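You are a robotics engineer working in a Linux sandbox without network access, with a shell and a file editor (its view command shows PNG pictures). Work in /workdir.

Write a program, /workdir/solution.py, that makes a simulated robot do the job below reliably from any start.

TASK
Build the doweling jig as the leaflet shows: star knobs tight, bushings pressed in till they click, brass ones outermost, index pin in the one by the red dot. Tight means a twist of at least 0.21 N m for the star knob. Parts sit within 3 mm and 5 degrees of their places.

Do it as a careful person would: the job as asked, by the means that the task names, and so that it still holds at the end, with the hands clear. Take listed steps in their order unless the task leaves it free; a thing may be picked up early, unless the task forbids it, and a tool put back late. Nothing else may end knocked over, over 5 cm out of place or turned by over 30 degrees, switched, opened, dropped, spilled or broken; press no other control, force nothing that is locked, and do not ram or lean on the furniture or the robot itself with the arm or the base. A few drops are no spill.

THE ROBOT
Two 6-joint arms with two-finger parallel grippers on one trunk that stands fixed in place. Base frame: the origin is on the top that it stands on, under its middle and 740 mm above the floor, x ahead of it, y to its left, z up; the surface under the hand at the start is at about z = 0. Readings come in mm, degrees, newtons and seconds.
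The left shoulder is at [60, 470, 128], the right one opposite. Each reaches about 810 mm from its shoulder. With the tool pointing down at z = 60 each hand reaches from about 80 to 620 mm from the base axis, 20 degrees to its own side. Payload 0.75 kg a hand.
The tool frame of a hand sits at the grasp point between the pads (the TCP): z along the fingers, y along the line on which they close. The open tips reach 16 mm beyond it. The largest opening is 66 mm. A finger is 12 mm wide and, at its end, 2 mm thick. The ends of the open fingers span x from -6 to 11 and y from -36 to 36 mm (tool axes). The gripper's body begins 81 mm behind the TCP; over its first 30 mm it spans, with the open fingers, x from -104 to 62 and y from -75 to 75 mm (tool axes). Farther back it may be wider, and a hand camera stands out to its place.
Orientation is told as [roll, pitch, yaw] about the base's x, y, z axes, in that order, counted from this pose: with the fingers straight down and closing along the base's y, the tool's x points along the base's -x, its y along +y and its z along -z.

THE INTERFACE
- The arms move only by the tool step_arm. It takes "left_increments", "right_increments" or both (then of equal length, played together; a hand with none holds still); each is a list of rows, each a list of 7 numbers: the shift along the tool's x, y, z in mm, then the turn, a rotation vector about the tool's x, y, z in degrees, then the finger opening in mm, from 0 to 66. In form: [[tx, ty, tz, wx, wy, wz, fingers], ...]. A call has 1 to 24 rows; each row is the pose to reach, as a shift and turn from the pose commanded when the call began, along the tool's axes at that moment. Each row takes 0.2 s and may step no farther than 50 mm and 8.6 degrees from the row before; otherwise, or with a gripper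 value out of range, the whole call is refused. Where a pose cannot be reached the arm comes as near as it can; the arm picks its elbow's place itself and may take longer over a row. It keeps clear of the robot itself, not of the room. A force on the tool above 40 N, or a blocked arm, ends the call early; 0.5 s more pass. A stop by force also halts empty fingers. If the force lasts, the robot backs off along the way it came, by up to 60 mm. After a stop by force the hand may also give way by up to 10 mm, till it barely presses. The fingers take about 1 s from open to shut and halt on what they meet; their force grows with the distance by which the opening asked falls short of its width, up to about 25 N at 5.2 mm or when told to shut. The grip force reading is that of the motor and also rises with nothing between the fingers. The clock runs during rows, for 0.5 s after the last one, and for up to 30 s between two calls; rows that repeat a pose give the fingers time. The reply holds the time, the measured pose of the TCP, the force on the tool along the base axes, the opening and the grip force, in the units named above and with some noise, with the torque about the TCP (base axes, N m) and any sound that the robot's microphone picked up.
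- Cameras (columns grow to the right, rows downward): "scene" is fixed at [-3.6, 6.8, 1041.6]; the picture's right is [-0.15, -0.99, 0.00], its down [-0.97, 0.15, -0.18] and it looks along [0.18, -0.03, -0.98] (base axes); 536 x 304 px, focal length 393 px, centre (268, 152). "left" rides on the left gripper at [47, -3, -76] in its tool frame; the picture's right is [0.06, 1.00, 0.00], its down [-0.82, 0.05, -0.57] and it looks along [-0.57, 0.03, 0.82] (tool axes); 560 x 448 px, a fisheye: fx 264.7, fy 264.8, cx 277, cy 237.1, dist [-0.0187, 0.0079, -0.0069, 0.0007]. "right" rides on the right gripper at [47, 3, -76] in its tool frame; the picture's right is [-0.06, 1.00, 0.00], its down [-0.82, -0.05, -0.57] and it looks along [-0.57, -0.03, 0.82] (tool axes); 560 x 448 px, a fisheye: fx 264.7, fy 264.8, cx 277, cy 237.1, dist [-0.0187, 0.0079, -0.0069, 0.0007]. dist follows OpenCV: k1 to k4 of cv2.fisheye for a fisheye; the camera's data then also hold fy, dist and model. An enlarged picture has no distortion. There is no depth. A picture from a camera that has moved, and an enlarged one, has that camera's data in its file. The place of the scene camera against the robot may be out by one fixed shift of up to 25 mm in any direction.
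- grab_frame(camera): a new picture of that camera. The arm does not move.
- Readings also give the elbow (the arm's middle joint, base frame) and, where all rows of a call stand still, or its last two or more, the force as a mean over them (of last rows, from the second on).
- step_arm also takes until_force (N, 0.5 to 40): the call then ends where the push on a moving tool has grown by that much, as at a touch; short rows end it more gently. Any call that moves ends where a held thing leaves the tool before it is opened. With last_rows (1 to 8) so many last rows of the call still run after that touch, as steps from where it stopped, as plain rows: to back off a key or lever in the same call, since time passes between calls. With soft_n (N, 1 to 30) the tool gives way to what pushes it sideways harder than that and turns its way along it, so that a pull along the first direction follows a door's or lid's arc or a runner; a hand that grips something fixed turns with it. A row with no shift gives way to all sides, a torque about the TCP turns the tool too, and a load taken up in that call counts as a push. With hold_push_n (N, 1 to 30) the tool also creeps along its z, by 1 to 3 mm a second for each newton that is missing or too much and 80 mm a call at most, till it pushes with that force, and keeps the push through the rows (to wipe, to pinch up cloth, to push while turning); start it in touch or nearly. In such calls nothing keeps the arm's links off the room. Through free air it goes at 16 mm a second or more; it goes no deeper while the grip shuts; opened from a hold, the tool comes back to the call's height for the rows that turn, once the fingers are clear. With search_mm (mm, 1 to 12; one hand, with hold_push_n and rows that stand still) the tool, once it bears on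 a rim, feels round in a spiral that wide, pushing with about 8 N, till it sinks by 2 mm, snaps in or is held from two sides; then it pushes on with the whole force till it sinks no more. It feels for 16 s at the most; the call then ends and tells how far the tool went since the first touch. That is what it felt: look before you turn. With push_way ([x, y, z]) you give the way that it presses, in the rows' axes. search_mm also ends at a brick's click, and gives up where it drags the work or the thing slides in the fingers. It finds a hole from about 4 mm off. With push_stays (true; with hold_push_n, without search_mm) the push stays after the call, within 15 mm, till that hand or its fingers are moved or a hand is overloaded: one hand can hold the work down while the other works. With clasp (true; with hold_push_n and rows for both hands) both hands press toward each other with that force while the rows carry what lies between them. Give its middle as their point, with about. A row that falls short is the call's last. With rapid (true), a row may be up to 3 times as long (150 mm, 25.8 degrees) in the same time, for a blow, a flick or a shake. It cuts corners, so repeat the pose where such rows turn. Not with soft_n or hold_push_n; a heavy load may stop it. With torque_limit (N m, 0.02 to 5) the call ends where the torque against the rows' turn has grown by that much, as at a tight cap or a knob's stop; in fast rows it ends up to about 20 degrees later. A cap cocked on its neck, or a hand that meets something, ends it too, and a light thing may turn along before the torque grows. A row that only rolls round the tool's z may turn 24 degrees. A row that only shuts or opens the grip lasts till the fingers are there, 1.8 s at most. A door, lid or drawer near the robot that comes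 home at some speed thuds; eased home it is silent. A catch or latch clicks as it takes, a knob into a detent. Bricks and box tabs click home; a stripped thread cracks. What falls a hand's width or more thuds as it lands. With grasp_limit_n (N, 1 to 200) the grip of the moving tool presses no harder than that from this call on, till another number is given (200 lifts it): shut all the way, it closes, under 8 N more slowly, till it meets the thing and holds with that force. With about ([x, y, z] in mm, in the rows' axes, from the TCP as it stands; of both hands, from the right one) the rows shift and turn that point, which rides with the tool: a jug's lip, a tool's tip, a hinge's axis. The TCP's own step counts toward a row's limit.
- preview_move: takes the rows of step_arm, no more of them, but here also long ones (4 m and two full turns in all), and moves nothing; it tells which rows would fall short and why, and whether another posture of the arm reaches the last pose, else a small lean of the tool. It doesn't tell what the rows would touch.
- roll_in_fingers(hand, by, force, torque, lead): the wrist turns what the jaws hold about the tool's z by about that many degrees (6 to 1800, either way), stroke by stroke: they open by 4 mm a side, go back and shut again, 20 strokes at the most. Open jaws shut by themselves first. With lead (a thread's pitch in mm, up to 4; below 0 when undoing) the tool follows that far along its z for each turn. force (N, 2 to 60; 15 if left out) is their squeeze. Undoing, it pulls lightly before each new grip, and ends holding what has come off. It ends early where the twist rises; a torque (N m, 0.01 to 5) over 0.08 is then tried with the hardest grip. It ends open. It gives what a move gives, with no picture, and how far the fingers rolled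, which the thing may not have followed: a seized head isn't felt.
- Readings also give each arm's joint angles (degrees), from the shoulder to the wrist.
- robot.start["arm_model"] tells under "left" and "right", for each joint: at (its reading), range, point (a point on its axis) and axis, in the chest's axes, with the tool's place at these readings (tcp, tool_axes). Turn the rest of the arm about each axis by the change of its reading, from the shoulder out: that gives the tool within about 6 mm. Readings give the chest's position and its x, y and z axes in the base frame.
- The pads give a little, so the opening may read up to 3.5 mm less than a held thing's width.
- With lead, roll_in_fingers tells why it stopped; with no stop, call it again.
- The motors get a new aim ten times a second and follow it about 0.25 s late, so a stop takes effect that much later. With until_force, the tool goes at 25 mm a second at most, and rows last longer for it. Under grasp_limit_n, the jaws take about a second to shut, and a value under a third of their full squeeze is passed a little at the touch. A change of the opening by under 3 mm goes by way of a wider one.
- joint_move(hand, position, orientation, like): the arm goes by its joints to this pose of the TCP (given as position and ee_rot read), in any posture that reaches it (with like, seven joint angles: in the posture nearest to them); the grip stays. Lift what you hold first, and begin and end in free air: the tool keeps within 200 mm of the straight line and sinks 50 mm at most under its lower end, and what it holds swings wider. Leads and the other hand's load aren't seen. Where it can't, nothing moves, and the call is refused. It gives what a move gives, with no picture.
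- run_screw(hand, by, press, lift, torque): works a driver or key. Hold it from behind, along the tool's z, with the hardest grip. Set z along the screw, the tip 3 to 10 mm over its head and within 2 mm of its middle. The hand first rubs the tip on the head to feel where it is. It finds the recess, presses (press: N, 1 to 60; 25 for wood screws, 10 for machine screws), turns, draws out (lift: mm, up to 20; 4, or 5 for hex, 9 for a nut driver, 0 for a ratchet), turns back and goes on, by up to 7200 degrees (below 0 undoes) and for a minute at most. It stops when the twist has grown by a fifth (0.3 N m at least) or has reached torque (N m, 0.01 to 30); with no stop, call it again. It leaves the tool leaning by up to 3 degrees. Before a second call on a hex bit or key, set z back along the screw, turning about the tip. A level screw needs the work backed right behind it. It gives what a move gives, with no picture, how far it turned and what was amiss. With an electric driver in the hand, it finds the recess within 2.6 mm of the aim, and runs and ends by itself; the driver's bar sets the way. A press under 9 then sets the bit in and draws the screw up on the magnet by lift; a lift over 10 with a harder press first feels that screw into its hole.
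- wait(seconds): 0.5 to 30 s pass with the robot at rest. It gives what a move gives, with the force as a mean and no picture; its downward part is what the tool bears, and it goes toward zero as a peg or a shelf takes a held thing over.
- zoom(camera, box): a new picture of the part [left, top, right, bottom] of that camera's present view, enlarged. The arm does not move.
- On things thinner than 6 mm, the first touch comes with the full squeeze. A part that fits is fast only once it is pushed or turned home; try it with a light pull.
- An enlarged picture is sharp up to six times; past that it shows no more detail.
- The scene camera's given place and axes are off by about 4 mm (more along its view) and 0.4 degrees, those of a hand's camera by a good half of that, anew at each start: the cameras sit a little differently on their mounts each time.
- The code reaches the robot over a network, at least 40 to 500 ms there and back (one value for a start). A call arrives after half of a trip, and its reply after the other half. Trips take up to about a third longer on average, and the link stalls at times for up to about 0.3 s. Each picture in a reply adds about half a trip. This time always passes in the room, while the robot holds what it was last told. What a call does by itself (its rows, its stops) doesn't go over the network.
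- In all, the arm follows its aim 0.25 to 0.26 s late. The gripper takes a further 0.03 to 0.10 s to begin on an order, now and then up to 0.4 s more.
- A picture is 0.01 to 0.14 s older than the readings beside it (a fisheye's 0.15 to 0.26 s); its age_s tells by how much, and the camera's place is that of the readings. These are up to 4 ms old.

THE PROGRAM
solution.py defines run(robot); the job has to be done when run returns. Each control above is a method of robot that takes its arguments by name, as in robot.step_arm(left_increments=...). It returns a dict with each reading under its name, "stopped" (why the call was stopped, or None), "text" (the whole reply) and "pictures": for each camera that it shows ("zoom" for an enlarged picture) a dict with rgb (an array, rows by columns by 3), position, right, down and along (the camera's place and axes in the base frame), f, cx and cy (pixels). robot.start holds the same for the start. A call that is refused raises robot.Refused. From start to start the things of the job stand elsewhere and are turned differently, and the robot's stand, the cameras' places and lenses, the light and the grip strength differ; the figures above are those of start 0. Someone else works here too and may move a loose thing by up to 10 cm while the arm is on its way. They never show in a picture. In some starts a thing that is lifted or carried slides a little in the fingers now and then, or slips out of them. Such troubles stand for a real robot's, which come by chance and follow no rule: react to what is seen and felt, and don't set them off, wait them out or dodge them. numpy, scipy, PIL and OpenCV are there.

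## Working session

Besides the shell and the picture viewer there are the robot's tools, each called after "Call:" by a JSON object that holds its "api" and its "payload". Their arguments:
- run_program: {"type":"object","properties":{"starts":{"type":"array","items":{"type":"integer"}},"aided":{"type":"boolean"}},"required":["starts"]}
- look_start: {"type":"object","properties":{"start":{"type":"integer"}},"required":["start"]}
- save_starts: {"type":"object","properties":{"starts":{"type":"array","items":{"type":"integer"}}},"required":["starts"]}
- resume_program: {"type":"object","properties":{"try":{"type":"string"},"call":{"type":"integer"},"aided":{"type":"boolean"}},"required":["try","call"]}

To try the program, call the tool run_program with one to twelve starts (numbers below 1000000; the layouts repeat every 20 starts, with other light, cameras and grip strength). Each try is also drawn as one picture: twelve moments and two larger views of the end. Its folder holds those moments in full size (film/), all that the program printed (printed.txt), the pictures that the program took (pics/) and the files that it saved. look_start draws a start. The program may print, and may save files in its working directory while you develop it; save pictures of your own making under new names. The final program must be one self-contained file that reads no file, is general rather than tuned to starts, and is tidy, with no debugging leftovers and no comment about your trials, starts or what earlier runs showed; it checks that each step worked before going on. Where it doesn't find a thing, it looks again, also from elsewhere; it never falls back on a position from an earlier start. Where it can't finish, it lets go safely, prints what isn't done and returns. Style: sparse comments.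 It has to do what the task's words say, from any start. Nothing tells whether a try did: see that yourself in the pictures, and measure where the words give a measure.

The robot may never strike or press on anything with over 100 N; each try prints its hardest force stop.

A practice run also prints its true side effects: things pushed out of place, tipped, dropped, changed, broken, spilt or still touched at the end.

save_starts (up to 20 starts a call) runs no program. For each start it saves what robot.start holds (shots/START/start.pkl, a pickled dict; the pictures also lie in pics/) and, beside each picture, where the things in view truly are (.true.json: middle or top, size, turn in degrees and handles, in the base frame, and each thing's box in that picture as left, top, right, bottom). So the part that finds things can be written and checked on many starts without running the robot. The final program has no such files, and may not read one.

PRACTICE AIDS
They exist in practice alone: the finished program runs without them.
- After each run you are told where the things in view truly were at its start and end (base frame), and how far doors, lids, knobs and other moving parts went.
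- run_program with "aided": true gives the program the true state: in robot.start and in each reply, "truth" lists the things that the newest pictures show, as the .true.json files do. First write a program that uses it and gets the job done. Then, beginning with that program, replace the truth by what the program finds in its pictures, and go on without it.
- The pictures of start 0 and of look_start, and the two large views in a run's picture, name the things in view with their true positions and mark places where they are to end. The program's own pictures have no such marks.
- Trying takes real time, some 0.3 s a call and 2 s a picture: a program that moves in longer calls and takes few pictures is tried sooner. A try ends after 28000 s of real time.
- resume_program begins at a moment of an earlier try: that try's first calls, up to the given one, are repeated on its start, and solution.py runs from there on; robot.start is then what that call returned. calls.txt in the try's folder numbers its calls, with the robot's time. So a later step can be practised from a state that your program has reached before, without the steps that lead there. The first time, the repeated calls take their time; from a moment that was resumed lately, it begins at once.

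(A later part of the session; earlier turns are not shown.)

Call:
{"api": "run_program", "payload": {"starts": [0], "aided": true}}

```text
start 0: the program ran to its end; ended at 10 s after 15 calls; force stops 0; side effects: none; picture: runs/002_start0/film.png
truly, at the start (base frame, mm): beech jig fence middle [263.0, 62.0, 26.0], turned -167.0 degrees; drilled jig plate middle [339.0, 330.0, 14.0], turned 75.0 degrees; index pin middle [330.0, -181.0, 24.0], turned 144.0 degrees; thick washer middle [190.0, 255.0, 24.0], turned -90.0 degrees; thick washer middle [190.0, 205.0, 24.0], turned -90.0 degrees; brass drill bushing middle [239.0, -205.0, 35.0], turned -89.0 degrees; steel drill bushing middle [187.0, -205.0, 35.0], turned -89.0 degrees; steel drill bushing middle [189.0, -355.0, 35.0], turned -89.0 degrees; steel drill bushing middle [240.0, -255.0, 35.0], turned -89.0 degrees; steel drill bushing middle [189.0, -305.0, 35.0], turned -89.0 degrees; brass drill bushing middle [188.0, -255.0, 35.0], turned -89.0 degrees; star knob middle [91.0, -52.0, 12.0], turned 47.0 degrees; star knob middle [7.0, -277.0, 12.0], turned -88.0 degrees; leaflet middle [540.0, 86.0, 133.0], turned -98.0 degrees; bushing block middle [214.0, -280.0, 18.0], turned -89.0 degrees
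truly, at the end (base frame, mm): beech jig fence middle [263.0, 62.0, 26.0], turned -167.0 degrees; drilled jig plate middle [339.0, 330.0, 14.0], turned 75.0 degrees; index pin middle [330.0, -181.0, 24.0], turned 144.0 degrees; thick washer middle [190.0, 255.0, 24.0], turned -90.0 degrees; thick washer middle [190.0, 205.0, 24.0], turned -90.0 degrees; brass drill bushing middle [239.0, -205.0, 35.0], turned -89.0 degrees; steel drill bushing middle [187.0, -205.0, 35.0], turned -89.0 degrees; steel drill bushing middle [189.0, -355.0, 35.0], turned -89.0 degrees; steel drill bushing middle [240.0, -255.0, 35.0], turned -89.0 degrees; steel drill bushing middle [189.0, -305.0, 35.0], turned -89.0 degrees; brass drill bushing middle [188.0, -255.0, 35.0], turned -89.0 degrees; star knob middle [91.0, -52.0, 12.0], turned 47.0 degrees; star knob middle [7.0, -277.0, 12.0], turned -88.0 degrees; leaflet middle [540.0, 86.0, 133.0], turned -98.0 degrees; bushing block middle [214.0, -280.0, 18.0], turned -89.0 degrees
.2, 'cx': 621.7, 'cy': 199.0, 'age_s': 0.045, 'rgb': (304, 536, 3)}
{'position': array([  -3.6,    6.8, 1041.6]), 'right': array([-0.1529, -0.9882,  0.    ]), 'down': array([-0.9715,  0.1503, -0.1832]), 'along': array([ 0.181 , -0.028 , -0.9831]), 'f': 1328.8, 'cx': -42.8, 'cy': 277.0, 'age_s': 0.03, 'rgb': (304, 536, 3)}
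{'position': array([  -3.6,    6.8, 1041.6]), 'right': array([-0.1529, -0.9882,  0.    ]), 'down': array([-0.9715,  0.1503, -0.1832]), 'along': array([ 0.181 , -0.028 , -0.9831]), 'f': 1087.2, 'cx': 317.7, 'cy': 171.3, 'age_s': 0.037, 'rgb': (304, 536, 3)}
t: 7.5
left_position: [327.0, 89.4, 221.0]
left_ee_rot: [1.7, -38.9, -1.2]
left_contact_force: [-3.8, 10.6, -2.7]
left_moment: [0.13, 0.19, 0.19]
left_gripper_width: 65.9
left_grip_force: 0.1
left_joint angles: [69.8, 10.1, 0.0, 86.9, -38.5, 72.8, 77.5]
left_elbow: [99.0, 364.9, 412.8]
right_position: [364.3, -373.1, 257.7]
right_ee_rot: [-0.3, 0.7, 0.0]
right_contact_force: [3.8, 1.1, 1.7]
right_moment: [-0.04, 0.14, -0.01]
right_gripper_width: 65.9
right_grip_force: 0.0
right_joint angles: [17.7, -6.9, 0.0, 92.2, 0.0, 95.5, 17.6]
right_elbow: [82.0, -463.0, 432.8]
chest position: [0.1, 0.1, 128.0]
chest axes: [[1.0, 0.0, 0.0], [0.0, 1.0, 0.0], [0.0, 0.0, 1.0]]
{'position': array([243. ,  84.5, 250.5]), 'right': array([-0.0451,  0.9989, -0.0158]), 'down': array([0.2721, 0.0276, 0.9619]), 'along': array([ 0.9612,  0.039 , -0.273 ]), 'f': 260.6, 'cx': 272.3, 'cy': 308.4, 'age_s': 0.178, 'rgb': (560, 560, 3)}
{'position': array([243. ,  84.5, 250.6]), 'right': array([-0.0451,  0.9989, -0.0161]), 'down': array([0.272 , 0.0278, 0.9619]), 'along': array([ 0.9613,  0.0389, -0.2729]), 'f': 820.6, 'cx': 480.9, 'cy': 566.0, 'age_s': 0.172, 'rgb': (560, 560, 3)}
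{'position': array([243.1,  84.4, 250.7]), 'right': array([-0.0451,  0.9989, -0.0163]), 'down': array([0.2718, 0.028 , 0.9619]), 'along': array([ 0.9613,  0.0388, -0.2728]), 'f': 789.9, 'cx': 22.8, 'cy': 562.6, 'age_s': 0.179, 'rgb': (560, 560, 3)}
{'position': array([243.1,  84.4, 250.7]), 'right': array([-0.045 ,  0.9989, -0.0166]), 'down': array([0.2717, 0.0283, 0.962 ]), 'along': array([ 0.9614,  0.0387, -0.2727]), 'f': 882.8, 'cx': 480.2, 'cy': 190.9, 'age_s': 0.154, 'rgb': (560, 560, 3)}
{'position': array([243.2,  84.3, 250.8]), 'right': array([-0.045 ,  0.9989, -0.0168]), 'down': array([0.2716, 0.0285, 0.962 ]), 'along': array([ 0.9614,  0.0386, -0.2726]), 'f': 853.1, 'cx': 23.3, 'cy': 191.8, 'age_s': 0.171, 'rgb': (560, 560, 3)}
```

```bash
cd /workdir; ls -R runs/002_start0; cat runs/002_start0/calls.txt; head -c 3500 runs/002_start0/printed.txt
```

```text
runs/002_start0:
calls.txt
film
film.png
pics
printed.txt
solution.py

runs/002_start0/film:
00_0s.png
01_0s.png
02_3s.png
03_3s.png
04_3s.png
05_3s.png
06_8s.png
07_8s.png
08_8s.png
09_8s.png
10_10s.png
11_10s.png

runs/002_start0/pics:
000_left.json
000_left.png
000_right.json
000_right.png
000_scene.json
000_scene.png
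002_scene.json
002_scene.png
003_zoom.json
003_zoom.png
004_zoom.json
004_zoom.png
005_zoom.json
005_zoom.png
006_zoom.json
006_zoom.png
007_zoom.json
007_zoom.png
008_zoom.json
008_zoom.png
010_left.json
010_left.png
012_zoom.json
012_zoom.png
013_zoom.json
013_zoom.png
014_zoom.json
014_zoom.png
015_zoom.json
015_zoom.png
016_zoom.json
016_zoom.png
1 2.3 s joint_move
2 2.6 s grab_frame
3 3.1 s zoom
4 3.5 s zoom
5 4.0 s zoom
6 4.4 s zoom
7 4.9 s zoom
8 5.3 s zoom
9 7.5 s joint_move
10 7.8 s grab_frame
11 8.3 s zoom
12 8.7 s zoom
13 9.2 s zoom
14 9.6 s zoom
15 10.1 s zoom
['Refused', 'start']
[{'name': 'beech jig fence', 'centre': [263.0, 62.0, 26.0], 'size': [260.0, 36.0, 52.0], 'yaw': -167.0, 'tilt': 0, 'foot_top_z': [0.0, 53.0]}, {'name': 'drilled jig plate', 'centre': [339.0, 330.0, 14.0], 'size': [260.0, 58.0, 12.0], 'yaw': 75.0, 'tilt': 7, 'foot_top_z': [0.0, 27.0]}, {'name': 'index pin', 'centre': [330.0, -181.0, 24.0], 'size': [15.0, 15.0, 47.0], 'yaw': 144.0, 'tilt': 0, 'foot_top_z': [0.0, 47.0]}, {'name': 'thick washer', 'centre': [190.0, 255.0, 24.0], 'size': [24.0, 24.0, 4.0], 'yaw': -90.0, 'tilt': 0, 'foot_top_z': [22.0, 26.0]}, {'name': 'thick washer', 'centre': [190.0, 205.0, 24.0], 'size': [24.0, 24.0, 4.0], 'yaw': -90.0, 'tilt': 0, 'foot_top_z': [22.0, 26.0]}, {'name': 'brass drill bushing', 'centre': [239.0, -205.0, 35.0], 'size': [17.0, 17.0, 21.0], 'yaw': -89.0, 'tilt': 0, 'foot_top_z': [24.0, 45.0]}, {'name': 'steel drill bushing', 'centre': [187.0, -205.0, 35.0], 'size': [17.0, 17.0, 21.0], 'yaw': -89.0, 'tilt': 0, 'foot_top_z': [24.0, 45.0]}, {'name': 'steel drill bushing', 'centre': [189.0, -355.0, 35.0], 'size': [17.0, 17.0, 21.0], 'yaw': -89.0, 'tilt': 0, 'foot_top_z': [24.0, 45.0]}, {'name': 'steel drill bushing', 'centre': [240.0, -255.0, 35.0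], 'size': [17.0, 17.0, 21.0], 'yaw': -89.0, 'tilt': 0, 'foot_top_z': [24.0, 45.0]}, {'name': 'steel drill bushing', 'centre': [189.0, -305.0, 35.0], 'size': [17.0, 17.0, 21.0], 'yaw': -89.0, 'tilt': 0, 'foot_top_z': [24.0, 45.0]}, {'name': 'brass drill bushing', 'centre': [188.0, -255.0, 35.0], 'size': [17.0, 17.0, 21.0], 'yaw': -89.0, 'tilt': 0, 'foot_top_z': [24.0, 45.0]}, {'name': 'star knob', 'centre': [91.0, -52.0, 12.0], 'size': [30.0, 34.0, 24.0], 'yaw': 47.0, 'tilt': 0, 'foot_top_z': [0.0, 24.0]}, {'name': 'star knob', 'centre': [7.0, -277.0, 12.0], 'size': [30.0, 34.0, 24.0], 'yaw': -88.0, 'tilt': 0, 'foot_top_z': [0.0, 24.0]}, {'name': 'leaflet', 'centre': [540.0, 86.0, 133.0], 'size': [420.0, 193.0, 265.0], 'yaw': -98.0, 'tilt': 0, 'foot_top_z': [0.0, 265.0]}, {'name': 'bushing block', 'centre': [214.0, -280.0, 18.0], 'size': [200.0, 100.0, 36.0], 'yaw': -89.0, 'tilt': 0, 'foot_top_z': [0.0, 36.0]}]
t: 2.3
left_position: [301.3, 398.5, 245.7]
left_ee_rot: [0.3, 1.1, -0.1]
left_contact_force: [8.9, -3.3, 6.4]
left_moment: [-0.02, 0.26, 0.01]
left_gripper_width: 65.9
left_grip_force: 0.0
left_joint angles: [16.5, -19.5, 0.0, 106.7, 0.0, 94.0, 16.3]
left_elbow: [17.9, 483.2, 431.0]
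right_position: [364.5, -373.0, 257.9]
right_ee_rot: [-0.3, 0.7, 0.0]
right_contact_force: [4.1, 1.6, 2.3]
right_moment: [-0.06, 0.23, -0.01]
right_gripper_width: 65.9
right_grip_force: 0.1
right_joint angles: [17.7, -6.9, 0.0, 92.2, 0.0, 95.5, 17.6]
right_elbow: [82.0, -463.0, 432.8]
chest position: [0.1, 0.1, 128.0]
chest axes: [[1.0, 0.0001, 0.0], [-0.0001, 1.0, 0.0], [0.0, 0.0, 1.0]]
{'position': array([  -3.6,    6.8, 1041.6]), 'right': array([-0.1529, -0.9882,  0.    ]), 'down': array([-0.9715,  0.1503, -0.1832]), 'along': array([ 0.181 , -0.028 , -0.9831]), 'f': 1317.8, 'cx': 428.8, 'cy': 509.2, 'age_s': 0.026, 'rgb': (304, 536, 3)}
{'position': array([  -3.6,    6.8, 1041.6]), 'right': array([-0.1529, -0.9882,  0.    ]), 'down': array([-0.9715,  0.1503, -0.1832]), 'along': array([ 0.181 , -0.028 , -0.9831]), 'f': 1993.1, 'cx': 663.2, 'cy': 719.5, 'age_s': 0.02, 'rgb': (304, 536, 3)}
{'position': array([  -3.6,    6.8, 1041.6]), 'right': array([-0.1529, -0.9882,  0.    ]), 'down': array([-0.9715,  0.1503, -0.1832]), 'along': array([ 0.181 , -0.0
```

View /workdir/runs/002_start0/film.png

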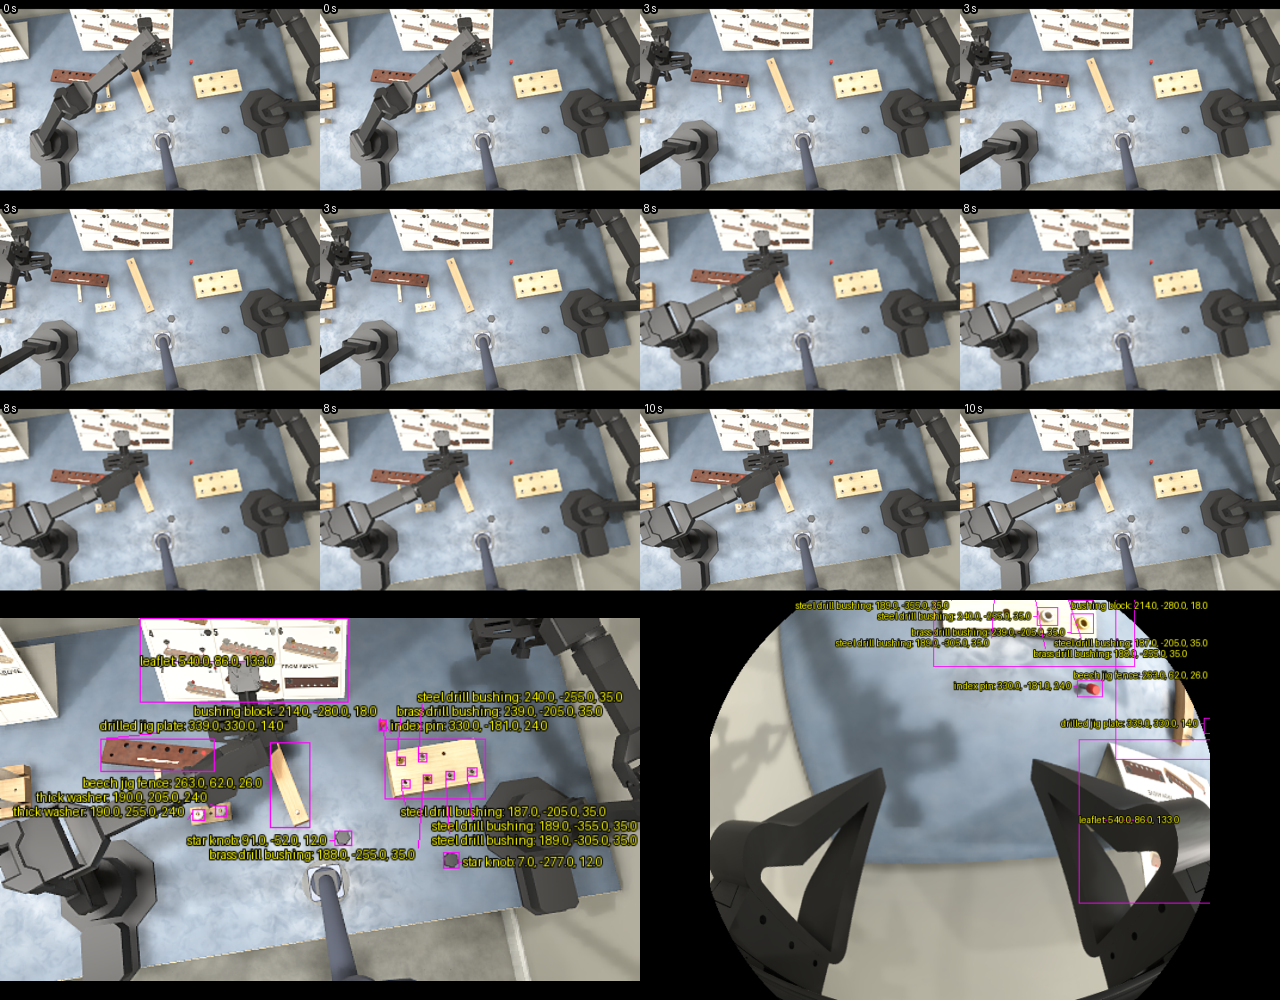

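```bash
cd /workdir; cat > tile.py <<'E'
import sys,cv2,numpy as np
out=sys.argv[1]; nc=int(sys.argv[2]); fs=sys.argv[3:]
ims=[cv2.imread(f) for f in fs]
h=max(i.shape[0] for i in ims); w=max(i.shape[1] for i in ims)
T=[]
for f,i in zip(fs,ims):
    i=cv2.copyMakeBorder(i,0,h-i.shape[0],0,w-i.shape[1],0)
    cv2.putText(i,f.split('/')[-1][:-4],(3,14),0,0.5,(0,255,255),1)
    T.append(i)
while len(T)%nc: T.append(np.zeros_like(T[0]))
m=np.vstack([np.hstack(T[r:r+nc]) for r in range(0,len(T),nc)])
s=min(1,1700/m.shape[1],1700/m.shape[0])
if s<1: m=cv2.resize(m,None,fx=s,fy=s,interpolation=cv2.INTER_AREA)
cv2.imwrite(out,m)
E
cd runs/002_start0/pics; python3 /workdir/tile.py /workdir/view/a.png 3 010_left.png 01[2-6]_zoom.png;  python3 /workdir/tile.py /workdir/view/b.png 3 00[3-8]_zoom.png
```

```text
(no output)
```

View /workdir/view/a.png

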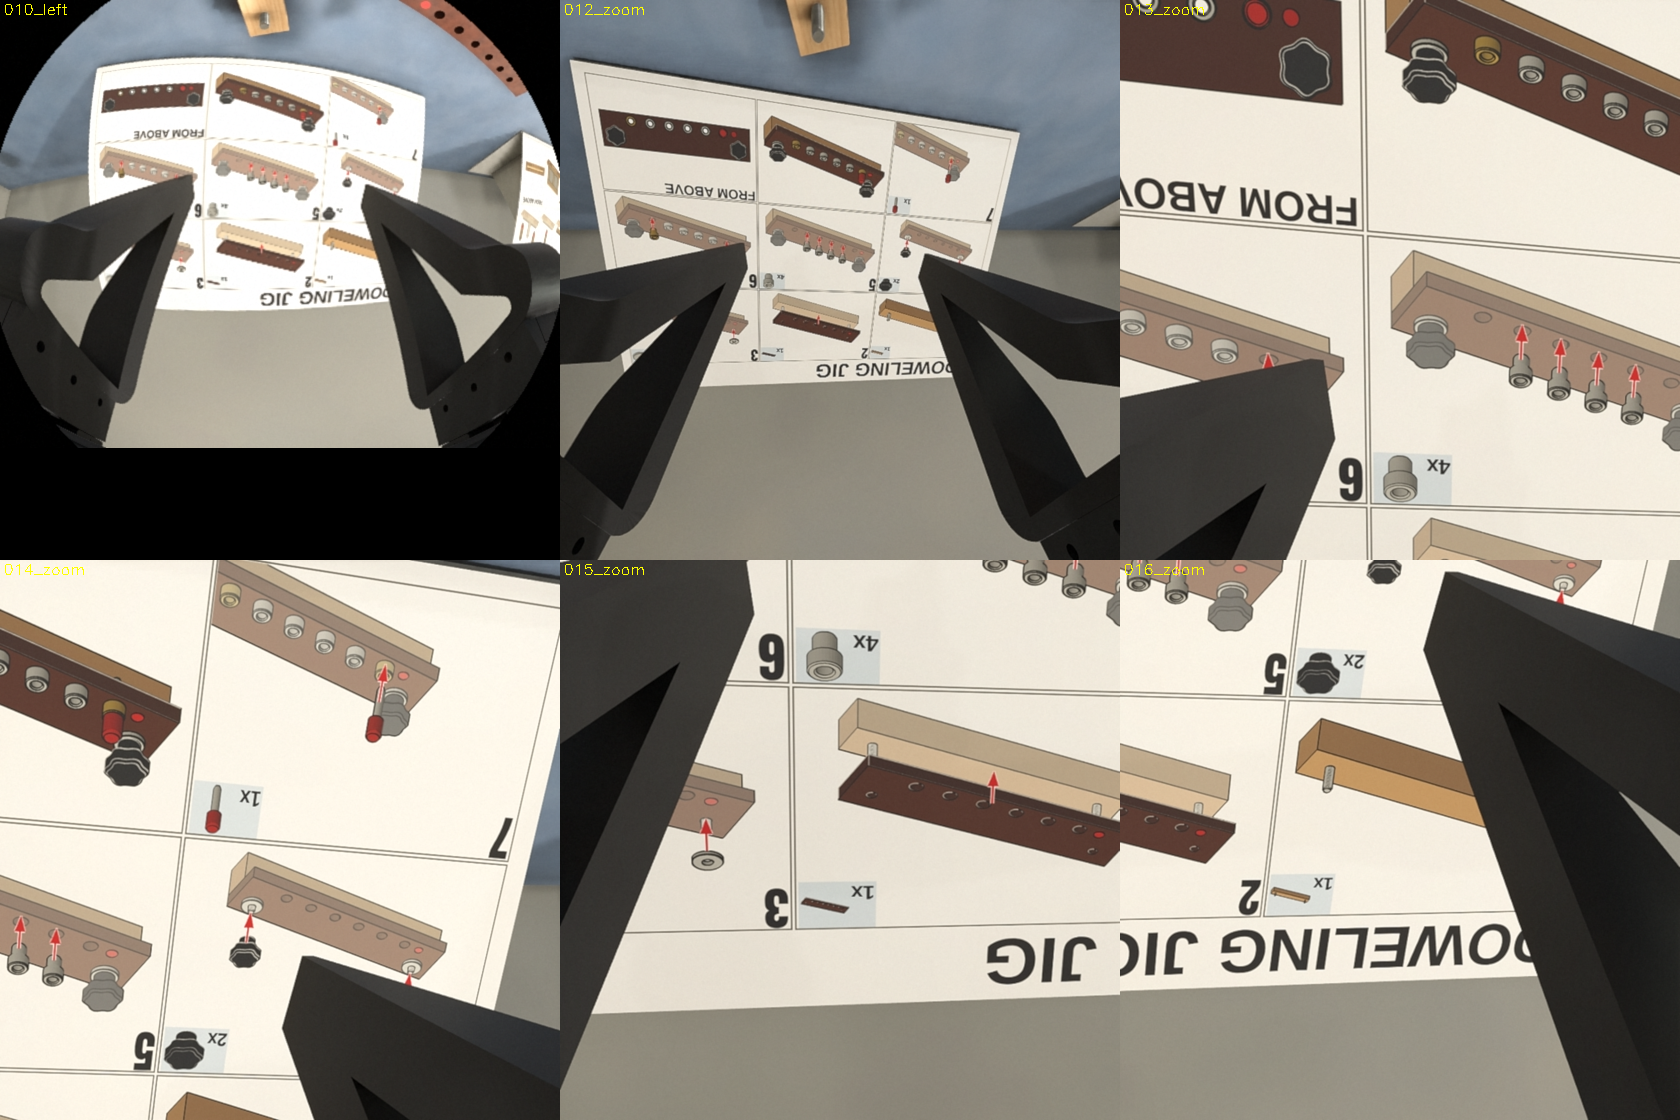

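View /workdir/view/b.png

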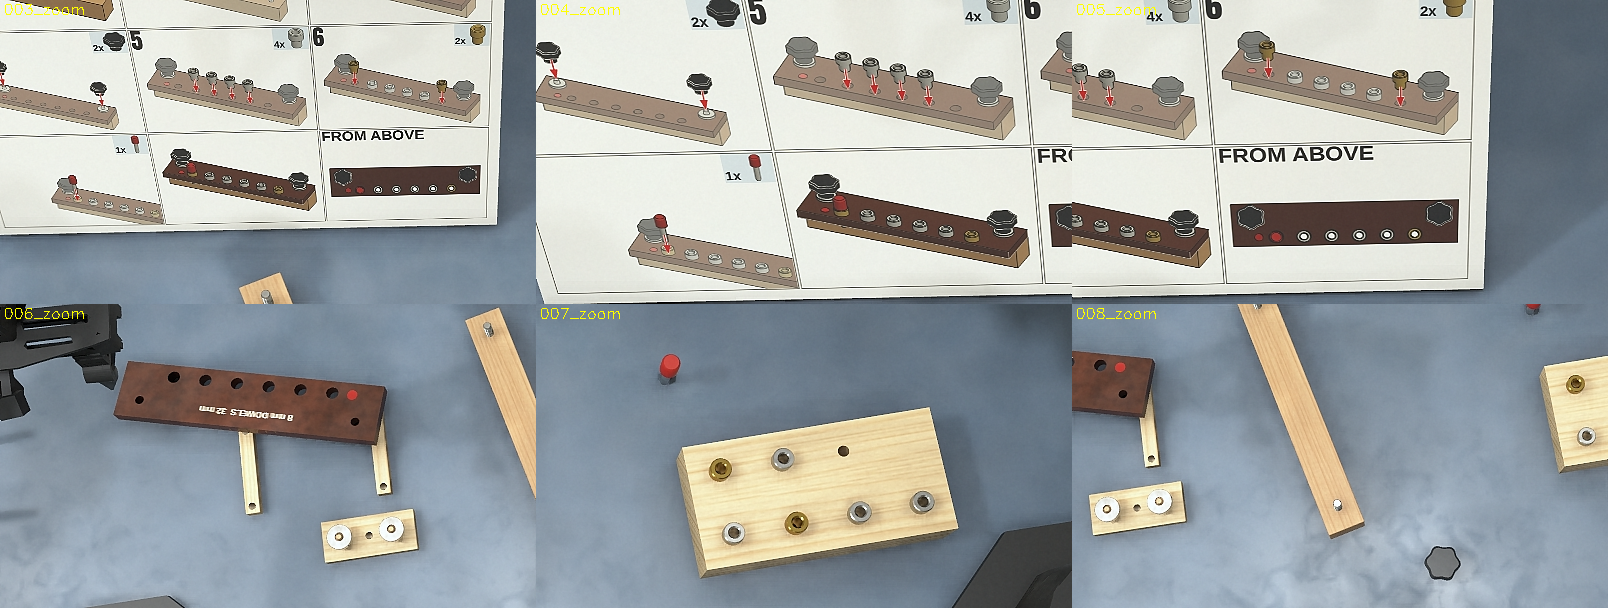

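```bash
cd /workdir; cat > solution.py <<'E'
import numpy as np, pickle, os, time
from scipy.spatial.transform import Rotation as Rot
R0=np.diag([-1.,1,-1])
def rot(rpy): return Rot.from_euler('xyz',rpy,degrees=True).as_matrix()@R0
LOG=[]
def run(robot):
    def call(name,**k):
        t=time.time()
        r=getattr(robot,name)(**k)
        LOG.append((name,k,{a:b for a,b in r.items() if a not in('pictures','truth')}))
        print(name,'t',r.get('t'),r.get('right_position'),r.get('right_ee_rot'),r.get('right_contact_force'),r.get('right_joint angles'),r.get('stopped'),list(r.get('pictures',{})),'%.2f'%(time.time()-t))
        return r
    r=call('joint_move',hand='right',position=[214,-280,150],orientation=[0,0,0])
    print(r['text'])
    r=call('wait',seconds=1)
    print(r['text'])
    r=call('wait',seconds=3)
    for ax in range(3):
        for sg in (1,-1):
            print('axis',ax,sg)
            for i in range(8):
                row=[0]*6+[66]; row[ax]=1.5*sg
                r=call('step_arm',right_increments=[row])
    print(r['text'])
    r=call('grab_frame',camera='right')
    print(r['text'])
    r=call('zoom',camera='right',box=[140,0,420,224])
    r=call('joint_move',hand='right',position=[230,-255,90],orientation=[0,0,0])
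    r=call('grab_frame',camera='right')
    r=call('zoom',camera='right',box=[180,50,380,250])
    r=call('joint_move',hand='right',position=[330,-181,90],orientation=[0,-20,0])
    r=call('grab_frame',camera='right')
    r=call('zoom',camera='right',box=[180,50,380,250])
    r=call('joint_move',hand='right',position=[150,-82,60],orientation=[0,30,0])
    r=call('grab_frame',camera='right')
    r=call('zoom',camera='right',box=[180,50,380,250])
    r=call('joint_move',hand='right',position=[250,-300,200],orientation=[0,0,0])
    r=call('joint_move',hand='left',position=[190,230,70],orientation=[0,0,0])
    r=call('grab_frame',camera='left')
    r=call('zoom',camera='left',box=[140,0,420,280])
    r=call('joint_move',hand='left',position=[339,330,120],orientation=[0,0,0])
    r=call('grab_frame',camera='left')
    r=call('zoom',camera='left',box=[80,0,480,280])
    r=call('joint_move',hand='left',position=[370,86,90],orientation=[0,0,0])
    r=call('grab_frame',camera='left')
    r=call('zoom',camera='left',box=[180,50,380,250])
    pickle.dump(LOG,open('log.pkl','wb'))
E
```

```text
(no output)
```

Call:
{"api": "run_program", "payload": {"starts": [0], "aided": true}}

```text
start 0: the program ran to its end; ended at 75 s after 72 calls; force stops 0; side effects: none; picture: runs/003_start0/film.png
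truly, at the start (base frame, mm): beech jig fence middle [263.0, 62.0, 26.0], turned -167.0 degrees; drilled jig plate middle [339.0, 330.0, 14.0], turned 75.0 degrees; index pin middle [330.0, -181.0, 24.0], turned 144.0 degrees; thick washer middle [190.0, 255.0, 24.0], turned -90.0 degrees; thick washer middle [190.0, 205.0, 24.0], turned -90.0 degrees; brass drill bushing middle [239.0, -205.0, 35.0], turned -89.0 degrees; steel drill bushing middle [187.0, -205.0, 35.0], turned -89.0 degrees; steel drill bushing middle [189.0, -355.0, 35.0], turned -89.0 degrees; steel drill bushing middle [240.0, -255.0, 35.0], turned -89.0 degrees; steel drill bushing middle [189.0, -305.0, 35.0], turned -89.0 degrees; brass drill bushing middle [188.0, -255.0, 35.0], turned -89.0 degrees; star knob middle [91.0, -52.0, 12.0], turned 47.0 degrees; star knob middle [7.0, -277.0, 12.0], turned -88.0 degrees; leaflet middle [540.0, 86.0, 133.0], turned -98.0 degrees; bushing block middle [214.0, -280.0, 18.0], turned -89.0 degrees
truly, at the end (base frame, mm): beech jig fence middle [263.0, 62.0, 26.0], turned -167.0 degrees; drilled jig plate middle [339.0, 330.0, 14.0], turned 75.0 degrees; index pin middle [330.0, -181.0, 24.0], turned 144.0 degrees; thick washer middle [190.0, 255.0, 24.0], turned -90.0 degrees; thick washer middle [190.0, 205.0, 24.0], turned -90.0 degrees; brass drill bushing middle [239.0, -205.0, 35.0], turned -89.0 degrees; steel drill bushing middle [187.0, -205.0, 35.0], turned -89.0 degrees; steel drill bushing middle [189.0, -355.0, 35.0], turned -89.0 degrees; steel drill bushing middle [240.0, -255.0, 35.0], turned -89.0 degrees; steel drill bushing middle [189.0, -305.0, 35.0], turned -89.0 degrees; brass drill bushing middle [188.0, -255.0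, 35.0], turned -89.0 degrees; star knob middle [91.0, -52.0, 12.0], turned 47.0 degrees; star knob middle [7.0, -277.0, 12.0], turned -88.0 degrees; leaflet middle [540.0, 86.0, 133.0], turned -98.0 degrees; bushing block middle [214.0, -280.0, 18.0], turned -89.0 degrees
 0.8, 0.0] [0.0, -1.1, -6.2] [51.1, -18.7, 0.0, 126.1, 0.0, 74.1, 51.0] None [] 0.62
t: 55.9
left_position: [288.6, 8.2, 218.2]
left_ee_rot: [1.0, 0.3, -0.2]
left_contact_force: [1.1, -3.1, 1.2]
left_moment: [0.03, 0.02, -0.05]
left_gripper_width: 65.9
left_grip_force: 0.1
left_joint angles: [63.8, 38.6, 0.0, 33.5, -0.2, 109.0, 63.4]
left_elbow: [163.0, 260.9, 326.0]
right_position: [211.7, -282.3, 142.2]
right_ee_rot: [-1.2, 0.8, 0.0]
right_contact_force: [0.0, -1.1, -6.2]
right_moment: [0.27, -0.18, 0.0]
right_gripper_width: 65.9
right_grip_force: 0.0
right_joint angles: [51.1, -18.7, 0.0, 126.1, 0.0, 74.1, 51.0]
right_elbow: [34.9, -500.9, 431.1]
right joints allow a turn about the tool's z of: [120.0, -220.0]
chest position: [0.1, 0.1, 128.0]
chest axes: [[1.0, 0.0, 0.0], [0.0, 1.0, 0.0], [0.0, 0.0, 1.0]]
grab_frame t None None None None None None ['right'] 1.40
taken
zoom t None None None None None None ['zoom'] 1.22
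joint_move t 58.1 [229.8, -256.1, 90.5] [-0.3, 0.2, -0.1] [1.2, 1.6, 5.3] [51.6, -9.2, 0.0, 127.8, 0.0, 61.8, 51.7] None [] 0.81
grab_frame t None None None None None None ['right'] 1.26
zoom t None None None None None None ['zoom'] 1.20
joint_move t 60.5 [326.7, -187.3, 83.5] [-1.1, -18.8, 0.0] [-4.8, -7.7, 1.0] [54.7, 5.8, 0.0, 113.7, -20.3, 52.0, 66.2] None [] 1.09
grab_frame t None None None None None None ['right'] 1.35
zoom t None None None None None None ['zoom'] 1.17
joint_move t 63.3 [150.0, -86.7, 54.8] [-1.2, 30.0, -0.8] [-5.2, -9.9, 0.1] [63.8, 23.1, 0.0, 97.6, 27.2, 76.1, 53.7] None [] 1.52
grab_frame t None None None None None None ['right'] 1.67
zoom t None None None None None None ['zoom'] 1.17
joint_move t 66.0 [250.2, -297.9, 196.3] [-0.5, 0.7, 0.1] [5.5, 5.5, 1.6] [42.0, -18.4, 0.0, 115.2, 0.2, 84.1, 41.8] None [] 1.30
joint_move t 68.9 [249.9, -298.4, 196.1] [-0.6, 0.8, 0.1] [5.6, 4.8, 0.8] [42.0, -18.5, 0.0, 115.3, 0.1, 84.2, 41.8] None [] 1.64
grab_frame t None None None None None None ['left'] 1.59
zoom t None None None None None None ['zoom'] 1.37
joint_move t 71.6 [249.7, -298.7, 195.9] [-0.6, 0.8, 0.1] [4.8, 5.4, 1.2] [42.0, -18.5, 0.0, 115.3, 0.1, 84.2, 41.8] None [] 1.40
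grab_frame t None None None None None None ['left'] 1.73
zoom t None None None None None None ['zoom'] 1.43
joint_move t 74.4 [249.5, -299.1, 195.7] [-0.7, 0.9, 0.1] [5.4, 4.7, 0.8] [42.0, -18.5, 0.0, 115.4, 0.1, 84.2, 41.8] None [] 1.54
grab_frame t None None None None None None ['left'] 1.70
zoom t None None None None None None ['zoom'] 1.21
```

```bash
cd /workdir; ls runs; d=$(ls -d runs/* | tail -1); ls $d $d/pics | head -60; grep -v "^left\|^chest" $d/printed.txt | cut -c1-200
```

```text
002_start0
003_start0
runs/003_start0:
calls.txt
film
film.png
log.pkl
pics
printed.txt
solution.py

runs/003_start0/pics:
000_left.json
000_left.png
000_right.json
000_right.png
000_scene.json
000_scene.png
062_right.json
062_right.png
063_zoom.json
063_zoom.png
066_right.json
066_right.png
067_zoom.json
067_zoom.png
069_right.json
069_right.png
070_zoom.json
070_zoom.png
073_right.json
073_right.png
074_zoom.json
074_zoom.png
078_left.json
078_left.png
079_zoom.json
079_zoom.png
081_left.json
081_left.png
082_zoom.json
082_zoom.png
085_left.json
085_left.png
086_zoom.json
086_zoom.png
joint_move t 1.5 [214.6, -280.6, 146.5] [-0.9, 0.7, -0.1] [6.0, 6.9, 1.8] [50.8, -18.6, 0.0, 125.1, 0.0, 74.7, 50.8] None [] 1.12
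t: 1.5
right_position: [214.6, -280.6, 146.5]
right_ee_rot: [-0.9, 0.7, -0.1]
right_contact_force: [6.0, 6.9, 1.8]
right_moment: [-0.19, 0.2, 0.0]
right_gripper_width: 65.9
right_grip_force: 0.1
right_joint angles: [50.8, -18.6, 0.0, 125.1, 0.0, 74.7, 50.8]
right_elbow: [34.9, -499.9, 431.1]
wait t 3.3 [214.4, -280.8, 146.1] [-0.9, 0.7, -0.1] [5.7, 5.8, 1.1] [50.8, -18.6, 0.0, 125.2, 0.0, 74.6, 50.8] None [] 0.95
t: 3.3
right_position: [214.4, -280.8, 146.1]
right_ee_rot: [-0.9, 0.7, -0.1]
right_contact_force: [5.7, 5.8, 1.1]
right_mean force: [6.11, 6.5, 2.25]
right_moment: [-0.19, 0.19, 0.0]
right_gripper_width: 65.9
right_grip_force: 0.0
right_joint angles: [50.8, -18.6, 0.0, 125.2, 0.0, 74.6, 50.8]
right_elbow: [34.9, -499.9, 431.1]
wait t 7.1 [213.9, -281.0, 145.9] [-0.9, 0.7, 0.0] [3.7, 4.7, 2.1] [50.8, -18.7, 0.0, 125.3, 0.0, 74.6, 50.8] None [] 1.86
axis 0 1
step_arm t 8.2 [213.2, -281.0, 146.1] [-0.9, 0.6, -0.1] [5.9, 7.7, 3.2] [51.0, -18.8, 0.0, 125.3, 0.0, 74.6, 51.1] None [] 1.21
step_arm t 9.2 [211.6, -279.9, 146.2] [-0.8, 0.6, -0.1] [6.9, 7.6, 1.6] [51.4, -18.9, 0.0, 125.4, 0.0, 74.6, 51.5] None [] 0.68
step_arm t 10.2 [209.9, -280.1, 146.4] [-0.8, 0.5, -0.1] [6.4, 6.2, 1.8] [51.7, -19.2, 0.0, 125.6, 0.0, 74.6, 51.8] None [] 0.73
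step_arm t 11.2 [208.3, -280.4, 145.9] [-0.9, 0.6, -0.1] [6.6, 7.1, 2.3] [52.0, -19.4, 0.0, 125.9, 0.0, 74.6, 52.0] None [] 0.77
step_arm t 12.2 [206.9, -280.7, 146.0] [-0.8, 0.5, -0.1] [5.5, 6.7, 0.8] [52.2, -19.7, 0.0, 126.1, 0.0, 74.5, 52.3] None [] 0.78
step_arm t 13.2 [206.0, -280.6, 146.7] [-0.7, 0.4, -0.1] [6.4, 6.3, 0.5] [52.4, -19.9, 0.0, 126.2, 0.0, 74.5, 52.5] None [] 1.08
step_arm t 14.2 [205.6, -281.0, 146.2] [-0.7, 0.5, -0.1] [6.1, 6.4, 2.2] [52.5, -19.9, 0.0, 126.3, 0.0, 74.5, 52.5] None [] 0.79
step_arm t 15.2 [204.3, -280.9, 146.4] [-0.7, 0.4, -0.1] [5.3, 7.0, 0.2] [52.7, -20.2, 0.0, 126.4, 0.0, 74.5, 52.8] None [] 0.69
axis 0 -1
step_arm t 16.2 [203.9, -280.8, 146.3] [-0.7, 0.4, -0.1] [3.5, 4.5, 3.1] [52.8, -20.2, 0.0, 126.4, 0.0, 74.6, 52.9] None [] 0.59
step_arm t 17.2 [204.1, -281.0, 146.3] [-0.7, 0.4, 0.0] [-0.6, 0.8, -0.8] [52.7, -20.2, 0.0, 126.4, 0.0, 74.6, 52.6] None [] 0.74
step_arm t 18.2 [204.2, -281.1, 146.3] [-0.7, 0.4, 0.0] [-2.2, -1.7, -1.1] [52.7, -20.2, 0.0, 126.4, 0.0, 74.6, 52.6] None [] 1.16
step_arm t 19.2 [205.5, -282.0, 146.4] [-0.7, 0.4, 0.0] [-4.7, -3.6, -1.7] [52.3, -20.2, 0.0, 126.4, 0.0, 74.6, 52.3] None [] 0.60
step_arm t 20.2 [206.2, -282.4, 146.1] [-0.8, 0.5, 0.0] [-4.2, -5.0, -2.6] [52.1, -20.0, 0.0, 126.4, 0.0, 74.6, 52.0] None [] 0.69
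step_arm t 21.2 [207.3, -282.3, 145.7] [-0.9, 0.6, 0.0] [-5.1, -5.1, -2.3] [51.9, -19.7, 0.0, 126.2, 0.0, 74.6, 51.9] None [] 0.59
step_arm t 22.3 [208.7, -281.9, 146.3] [-0.8, 0.5, 0.0] [-5.2, -4.6, -3.4] [51.7, -19.7, 0.0, 126.1, 0.0, 74.6, 51.6] None [] 0.64
step_arm t 23.3 [210.6, -282.8, 145.7] [-0.9, 0.6, 0.0] [-5.2, -5.0, -2.6] [51.2, -19.4, 0.0, 125.9, 0.0, 74.6, 51.2] None [] 0.99
axis 1 1
step_arm t 24.3 [211.1, -282.3, 145.3] [-1.0, 0.7, 0.0] [-5.2, -6.7, -2.7] [51.2, -19.2, 0.0, 125.8, 0.0, 74.6, 51.2] None [] 0.59
step_arm t 25.3 [211.5, -280.9, 145.8] [-0.9, 0.6, -0.1] [-4.2, -5.9, -3.0] [51.3, -19.0, 0.0, 125.6, 0.0, 74.6, 51.4] None [] 0.63
step_arm t 26.3 [211.9, -279.4, 145.3] [-1.0, 0.7, -0.1] [-4.2, -6.4, -2.7] [51.5, -18.7, 0.0, 125.4, 0.0, 74.5, 51.6] None [] 0.66
step_arm t 27.4 [211.4, -278.1, 145.0] [-1.0, 0.7, -0.1] [-2.7, -5.1, -2.0] [51.8, -18.5, 0.0, 125.3, 0.0, 74.4, 51.9] None [] 0.62
step_arm t 28.4 [211.7, -276.8, 144.8] [-1.0, 0.7, -0.1] [-4.0, -6.1, -2.4] [51.9, -18.2, 0.0, 125.1, 0.0, 74.3, 52.0] None [] 1.04
step_arm t 29.5 [211.4, -274.8, 145.4] [-0.9, 0.6, -0.1] [-3.6, -5.7, -3.8] [52.2, -18.1, 0.0, 124.8, 0.0, 74.3, 52.3] None [] 0.60
step_arm t 30.5 [211.0, -273.4, 144.8] [-1.0, 0.7, -0.1] [-5.1, -6.2, -1.9] [52.5, -17.8, 0.0, 124.7, 0.0, 74.3, 52.6] None [] 0.61
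step_arm t 31.5 [211.6, -272.1, 145.5] [-0.9, 0.6, -0.1] [-3.9, -6.6, -1.9] [52.6, -17.6, 0.0, 124.4, 0.0, 74.3, 52.6] None [] 0.58
axis 1 -1
step_arm t 32.5 [211.8, -271.9, 145.5] [-0.9, 0.6, -0.1] [-1.4, -1.2, -2.0] [52.6, -17.5, 0.0, 124.4, 0.0, 74.3, 52.6] None [] 0.58
step_arm t 33.5 [211.9, -271.8, 145.6] [-0.9, 0.6, -0.1] [0.5, 2.4, -1.3] [52.6, -17.6, 0.0, 124.4, 0.0, 74.3, 52.6] None [] 0.99
step_arm t 34.6 [211.9, -271.8, 145.5] [-0.9, 0.6, 0.0] [4.9, 6.5, 0.5] [52.5, -17.6, 0.0, 124.4, 0.0, 74.3, 52.5] None [] 0.57
step_arm t 35.6 [212.8, -272.9, 145.4] [-0.9, 0.6, 0.0] [4.5, 8.2, 1.9] [52.2, -17.6, 0.0, 124.5, 0.0, 74.3, 52.2] None [] 0.56
step_arm t 36.6 [212.6, -273.9, 145.2] [-0.9, 0.6, 0.0] [5.1, 7.5, 0.8] [52.2, -17.8, 0.0, 124.6, 0.0, 74.3, 52.1] None [] 0.58
step_arm t 37.6 [213.7, -275.2, 146.3] [-0.7, 0.4, 0.0] [4.7, 7.8, 0.5] [51.8, -18.1, 0.0, 124.7, 0.0, 74.2, 51.7] None [] 0.55
step_arm t 38.6 [213.7, -277.4, 146.5] [-0.6, 0.4, 0.0] [5.5, 7.6, -0.7] [51.5, -18.5, 0.0, 125.0, 0.0, 74.3, 51.4] None [] 0.99
step_arm t 39.7 [213.8, -278.4, 146.5] [-0.6, 0.4, 0.0] [5.3, 7.7, 0.7] [51.3, -18.6, 0.0, 125.1, 0.0, 74.3, 51.2] None [] 0.60
axis 2 1
step_arm t 40.7 [212.4, -280.3, 144.7] [-0.9, 0.6, 0.0] [5.0, 6.9, 2.6] [51.3, -18.7, 0.0, 125.6, 0.0, 74.3, 51.2] None [] 0.58
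step_arm t 41.7 [212.8, -280.3, 144.6] [-0.8, 0.6, 0.0] [2.7, 4.7, 2.7] [51.2, -18.8, 0.0, 125.6, 0.0, 74.2, 51.1] None [] 0.55
step_arm t 42.7 [212.9, -280.0, 143.7] [-0.7, 0.4, 0.0] [2.4, 2.5, 3.7] [51.2, -18.8, 0.0, 125.8, 0.0, 73.8, 51.1] None [] 0.55
step_arm t 43.7 [212.8, -280.1, 142.2] [-0.6, 0.4, 0.0] [2.6, 3.6, 3.5] [51.2, -18.8, 0.0, 126.1, 0.0, 73.4, 51.1] None [] 1.00
step_arm t 44.7 [213.1, -280.1, 141.1] [-0.5, 0.3, 0.0] [2.5, 2.8, 4.9] [51.2, -18.8, 0.0, 126.3, 0.0, 73.1, 51.1] None [] 0.59
step_arm t 45.8 [212.8, -280.5, 139.7] [-0.5, 0.3, 0.0] [1.7, 2.2, 5.1] [51.2, -18.8, 0.0, 126.6, 0.0, 72.8, 51.1] None [] 0.60
step_arm t 46.8 [213.2, -280.1, 139.0] [-0.3, 0.2, 0.0] [0.9, 1.1, 4.8] [51.1, -18.8, 0.0, 126.7, 0.0, 72.5, 51.0] None [] 0.62
step_arm t 47.8 [213.2, -280.5, 138.3] [-0.4, 0.2, 0.0] [1.0, 1.1, 5.0] [51.1, -18.7, 0.0, 126.9, 0.0, 72.3, 51.0] None [] 0.66
axis 2 -1
step_arm t 48.8 [213.2, -280.5, 138.1] [-0.4, 0.2, 0.0] [-1.6, -1.7, 1.4] [51.1, -18.7, 0.0, 126.9, 0.0, 72.3, 51.0] None [] 1.03
step_arm t 49.8 [213.0, -280.8, 138.0] [-0.4, 0.3, 0.0] [-0.7, -1.0, -1.5] [51.1, -18.7, 0.0, 126.9, 0.0, 72.4, 51.0] None [] 0.82
step_arm t 50.8 [212.6, -281.1, 137.9] [-0.6, 0.4, 0.0] [-0.7, -0.6, -2.0] [51.1, -18.7, 0.0, 126.9, 0.0, 72.6, 51.0] None [] 0.54
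step_arm t 51.9 [211.8, -282.4, 138.0] [-0.9, 0.6, 0.0] [-2.3, -2.0, -5.1] [51.1, -18.7, 0.0, 126.9, 0.0, 72.9, 51.0] None [] 0.61
step_arm t 52.9 [211.6, -282.3, 138.8] [-1.0, 0.7, 0.0] [-1.7, -2.0, -5.0] [51.1, -18.7, 0.0, 126.7, 0.0, 73.2, 51.0] None [] 0.63
step_arm t 53.9 [211.5, -282.6, 139.1] [-1.1, 0.8, 0.0] [-1.9, -2.0, -6.7] [51.1, -18.7, 0.0, 126.7, 0.0, 73.4, 51.0] None [] 0.97
step_arm t 54.9 [211.8, -282.3, 141.1] [-1.1, 0.8, 0.0] [-0.9, -1.1, -5.8] [51.1, -18.7, 0.0, 126.3, 0.0, 73.8, 51.0] None [] 0.64
step_arm t 55.9 [211.7, -282.3, 142.2] [-1.2, 0.8, 0.0] [0.0, -1.1, -6.2] [51.1, -18.7, 0.0, 126.1, 0.0, 74.1, 51.0] None [] 0.62
t: 55.9
right_position: [211.7, -282.3, 142.2]
right_ee_rot: [-1.2, 0.8, 0.0]
right_contact_force: [0.0, -1.1, -6.2]
right_moment: [0.27, -0.18, 0.0]
right_gripper_width: 65.9
right_grip_force: 0.0
right_joint angles: [51.1, -18.7, 0.0, 126.1, 0.0, 74.1, 51.0]
right_elbow: [34.9, -500.9, 431.1]
right joints allow a turn about the tool's z of: [120.0, -220.0]
grab_frame t None None None None None None ['right'] 1.40
taken
zoom t None None None None None None ['zoom'] 1.22
joint_move t 58.1 [229.8, -256.1, 90.5] [-0.3, 0.2, -0.1] [1.2, 1.6, 5.3] [51.6, -9.2, 0.0, 127.8, 0.0, 61.8, 51.7] None [] 0.81
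grab_frame t None None None None None None ['right'] 1.26
zoom t None None None None None None ['zoom'] 1.20
joint_move t 60.5 [326.7, -187.3, 83.5] [-1.1, -18.8, 0.0] [-4.8, -7.7, 1.0] [54.7, 5.8, 0.0, 113.7, -20.3, 52.0, 66.2] None [] 1.09
grab_frame t None None None None None None ['right'] 1.35
zoom t None None None None None None ['zoom'] 1.17
joint_move t 63.3 [150.0, -86.7, 54.8] [-1.2, 30.0, -0.8] [-5.2, -9.9, 0.1] [63.8, 23.1, 0.0, 97.6, 27.2, 76.1, 53.7] None [] 1.52
grab_frame t None None None None None None ['right'] 1.67
zoom t None None None None None None ['zoom'] 1.17
joint_move t 66.0 [250.2, -297.9, 196.3] [-0.5, 0.7, 0.1] [5.5, 5.5, 1.6] [42.0, -18.4, 0.0, 115.2, 0.2, 84.1, 41.8] None [] 1.30
joint_move t 68.9 [249.9, -298.4, 196.1] [-0.6, 0.8, 0.1] [5.6, 4.8, 0.8] [42.0, -18.5, 0.0, 115.3, 0.1, 84.2, 41.8] None [] 1.64
grab_frame t None None None None None None ['left'] 1.59
zoom t None None None None None None ['zoom'] 1.37
joint_move t 71.6 [249.7, -298.7, 195.9] [-0.6, 0.8, 0.1] [4.8, 5.4, 1.2] [42.0, -18.5, 0.0, 115.3, 0.1, 84.2, 41.8] None [] 1.40
grab_frame t None None None None None None ['left'] 1.73
zoom t None None None None None None ['zoom'] 1.43
joint_move t 74.4 [249.5, -299.1, 195.7] [-0.7, 0.9, 0.1] [5.4, 4.7, 0.8] [42.0, -18.5, 0.0, 115.4, 0.1, 84.2, 41.8] None [] 1.54
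grab_frame t None None None None None None ['left'] 1.70
zoom t None None None None None None ['zoom'] 1.21
```

```bash
cd /workdir/runs/003_start0/pics; python3 /workdir/tile.py /workdir/view/a.png 3 062_right.png 063_zoom.png 067_zoom.png 069_right.png 070_zoom.png 074_zoom.png 079_zoom.png 082_zoom.png 086_zoom.png
```

```text
(no output)
```

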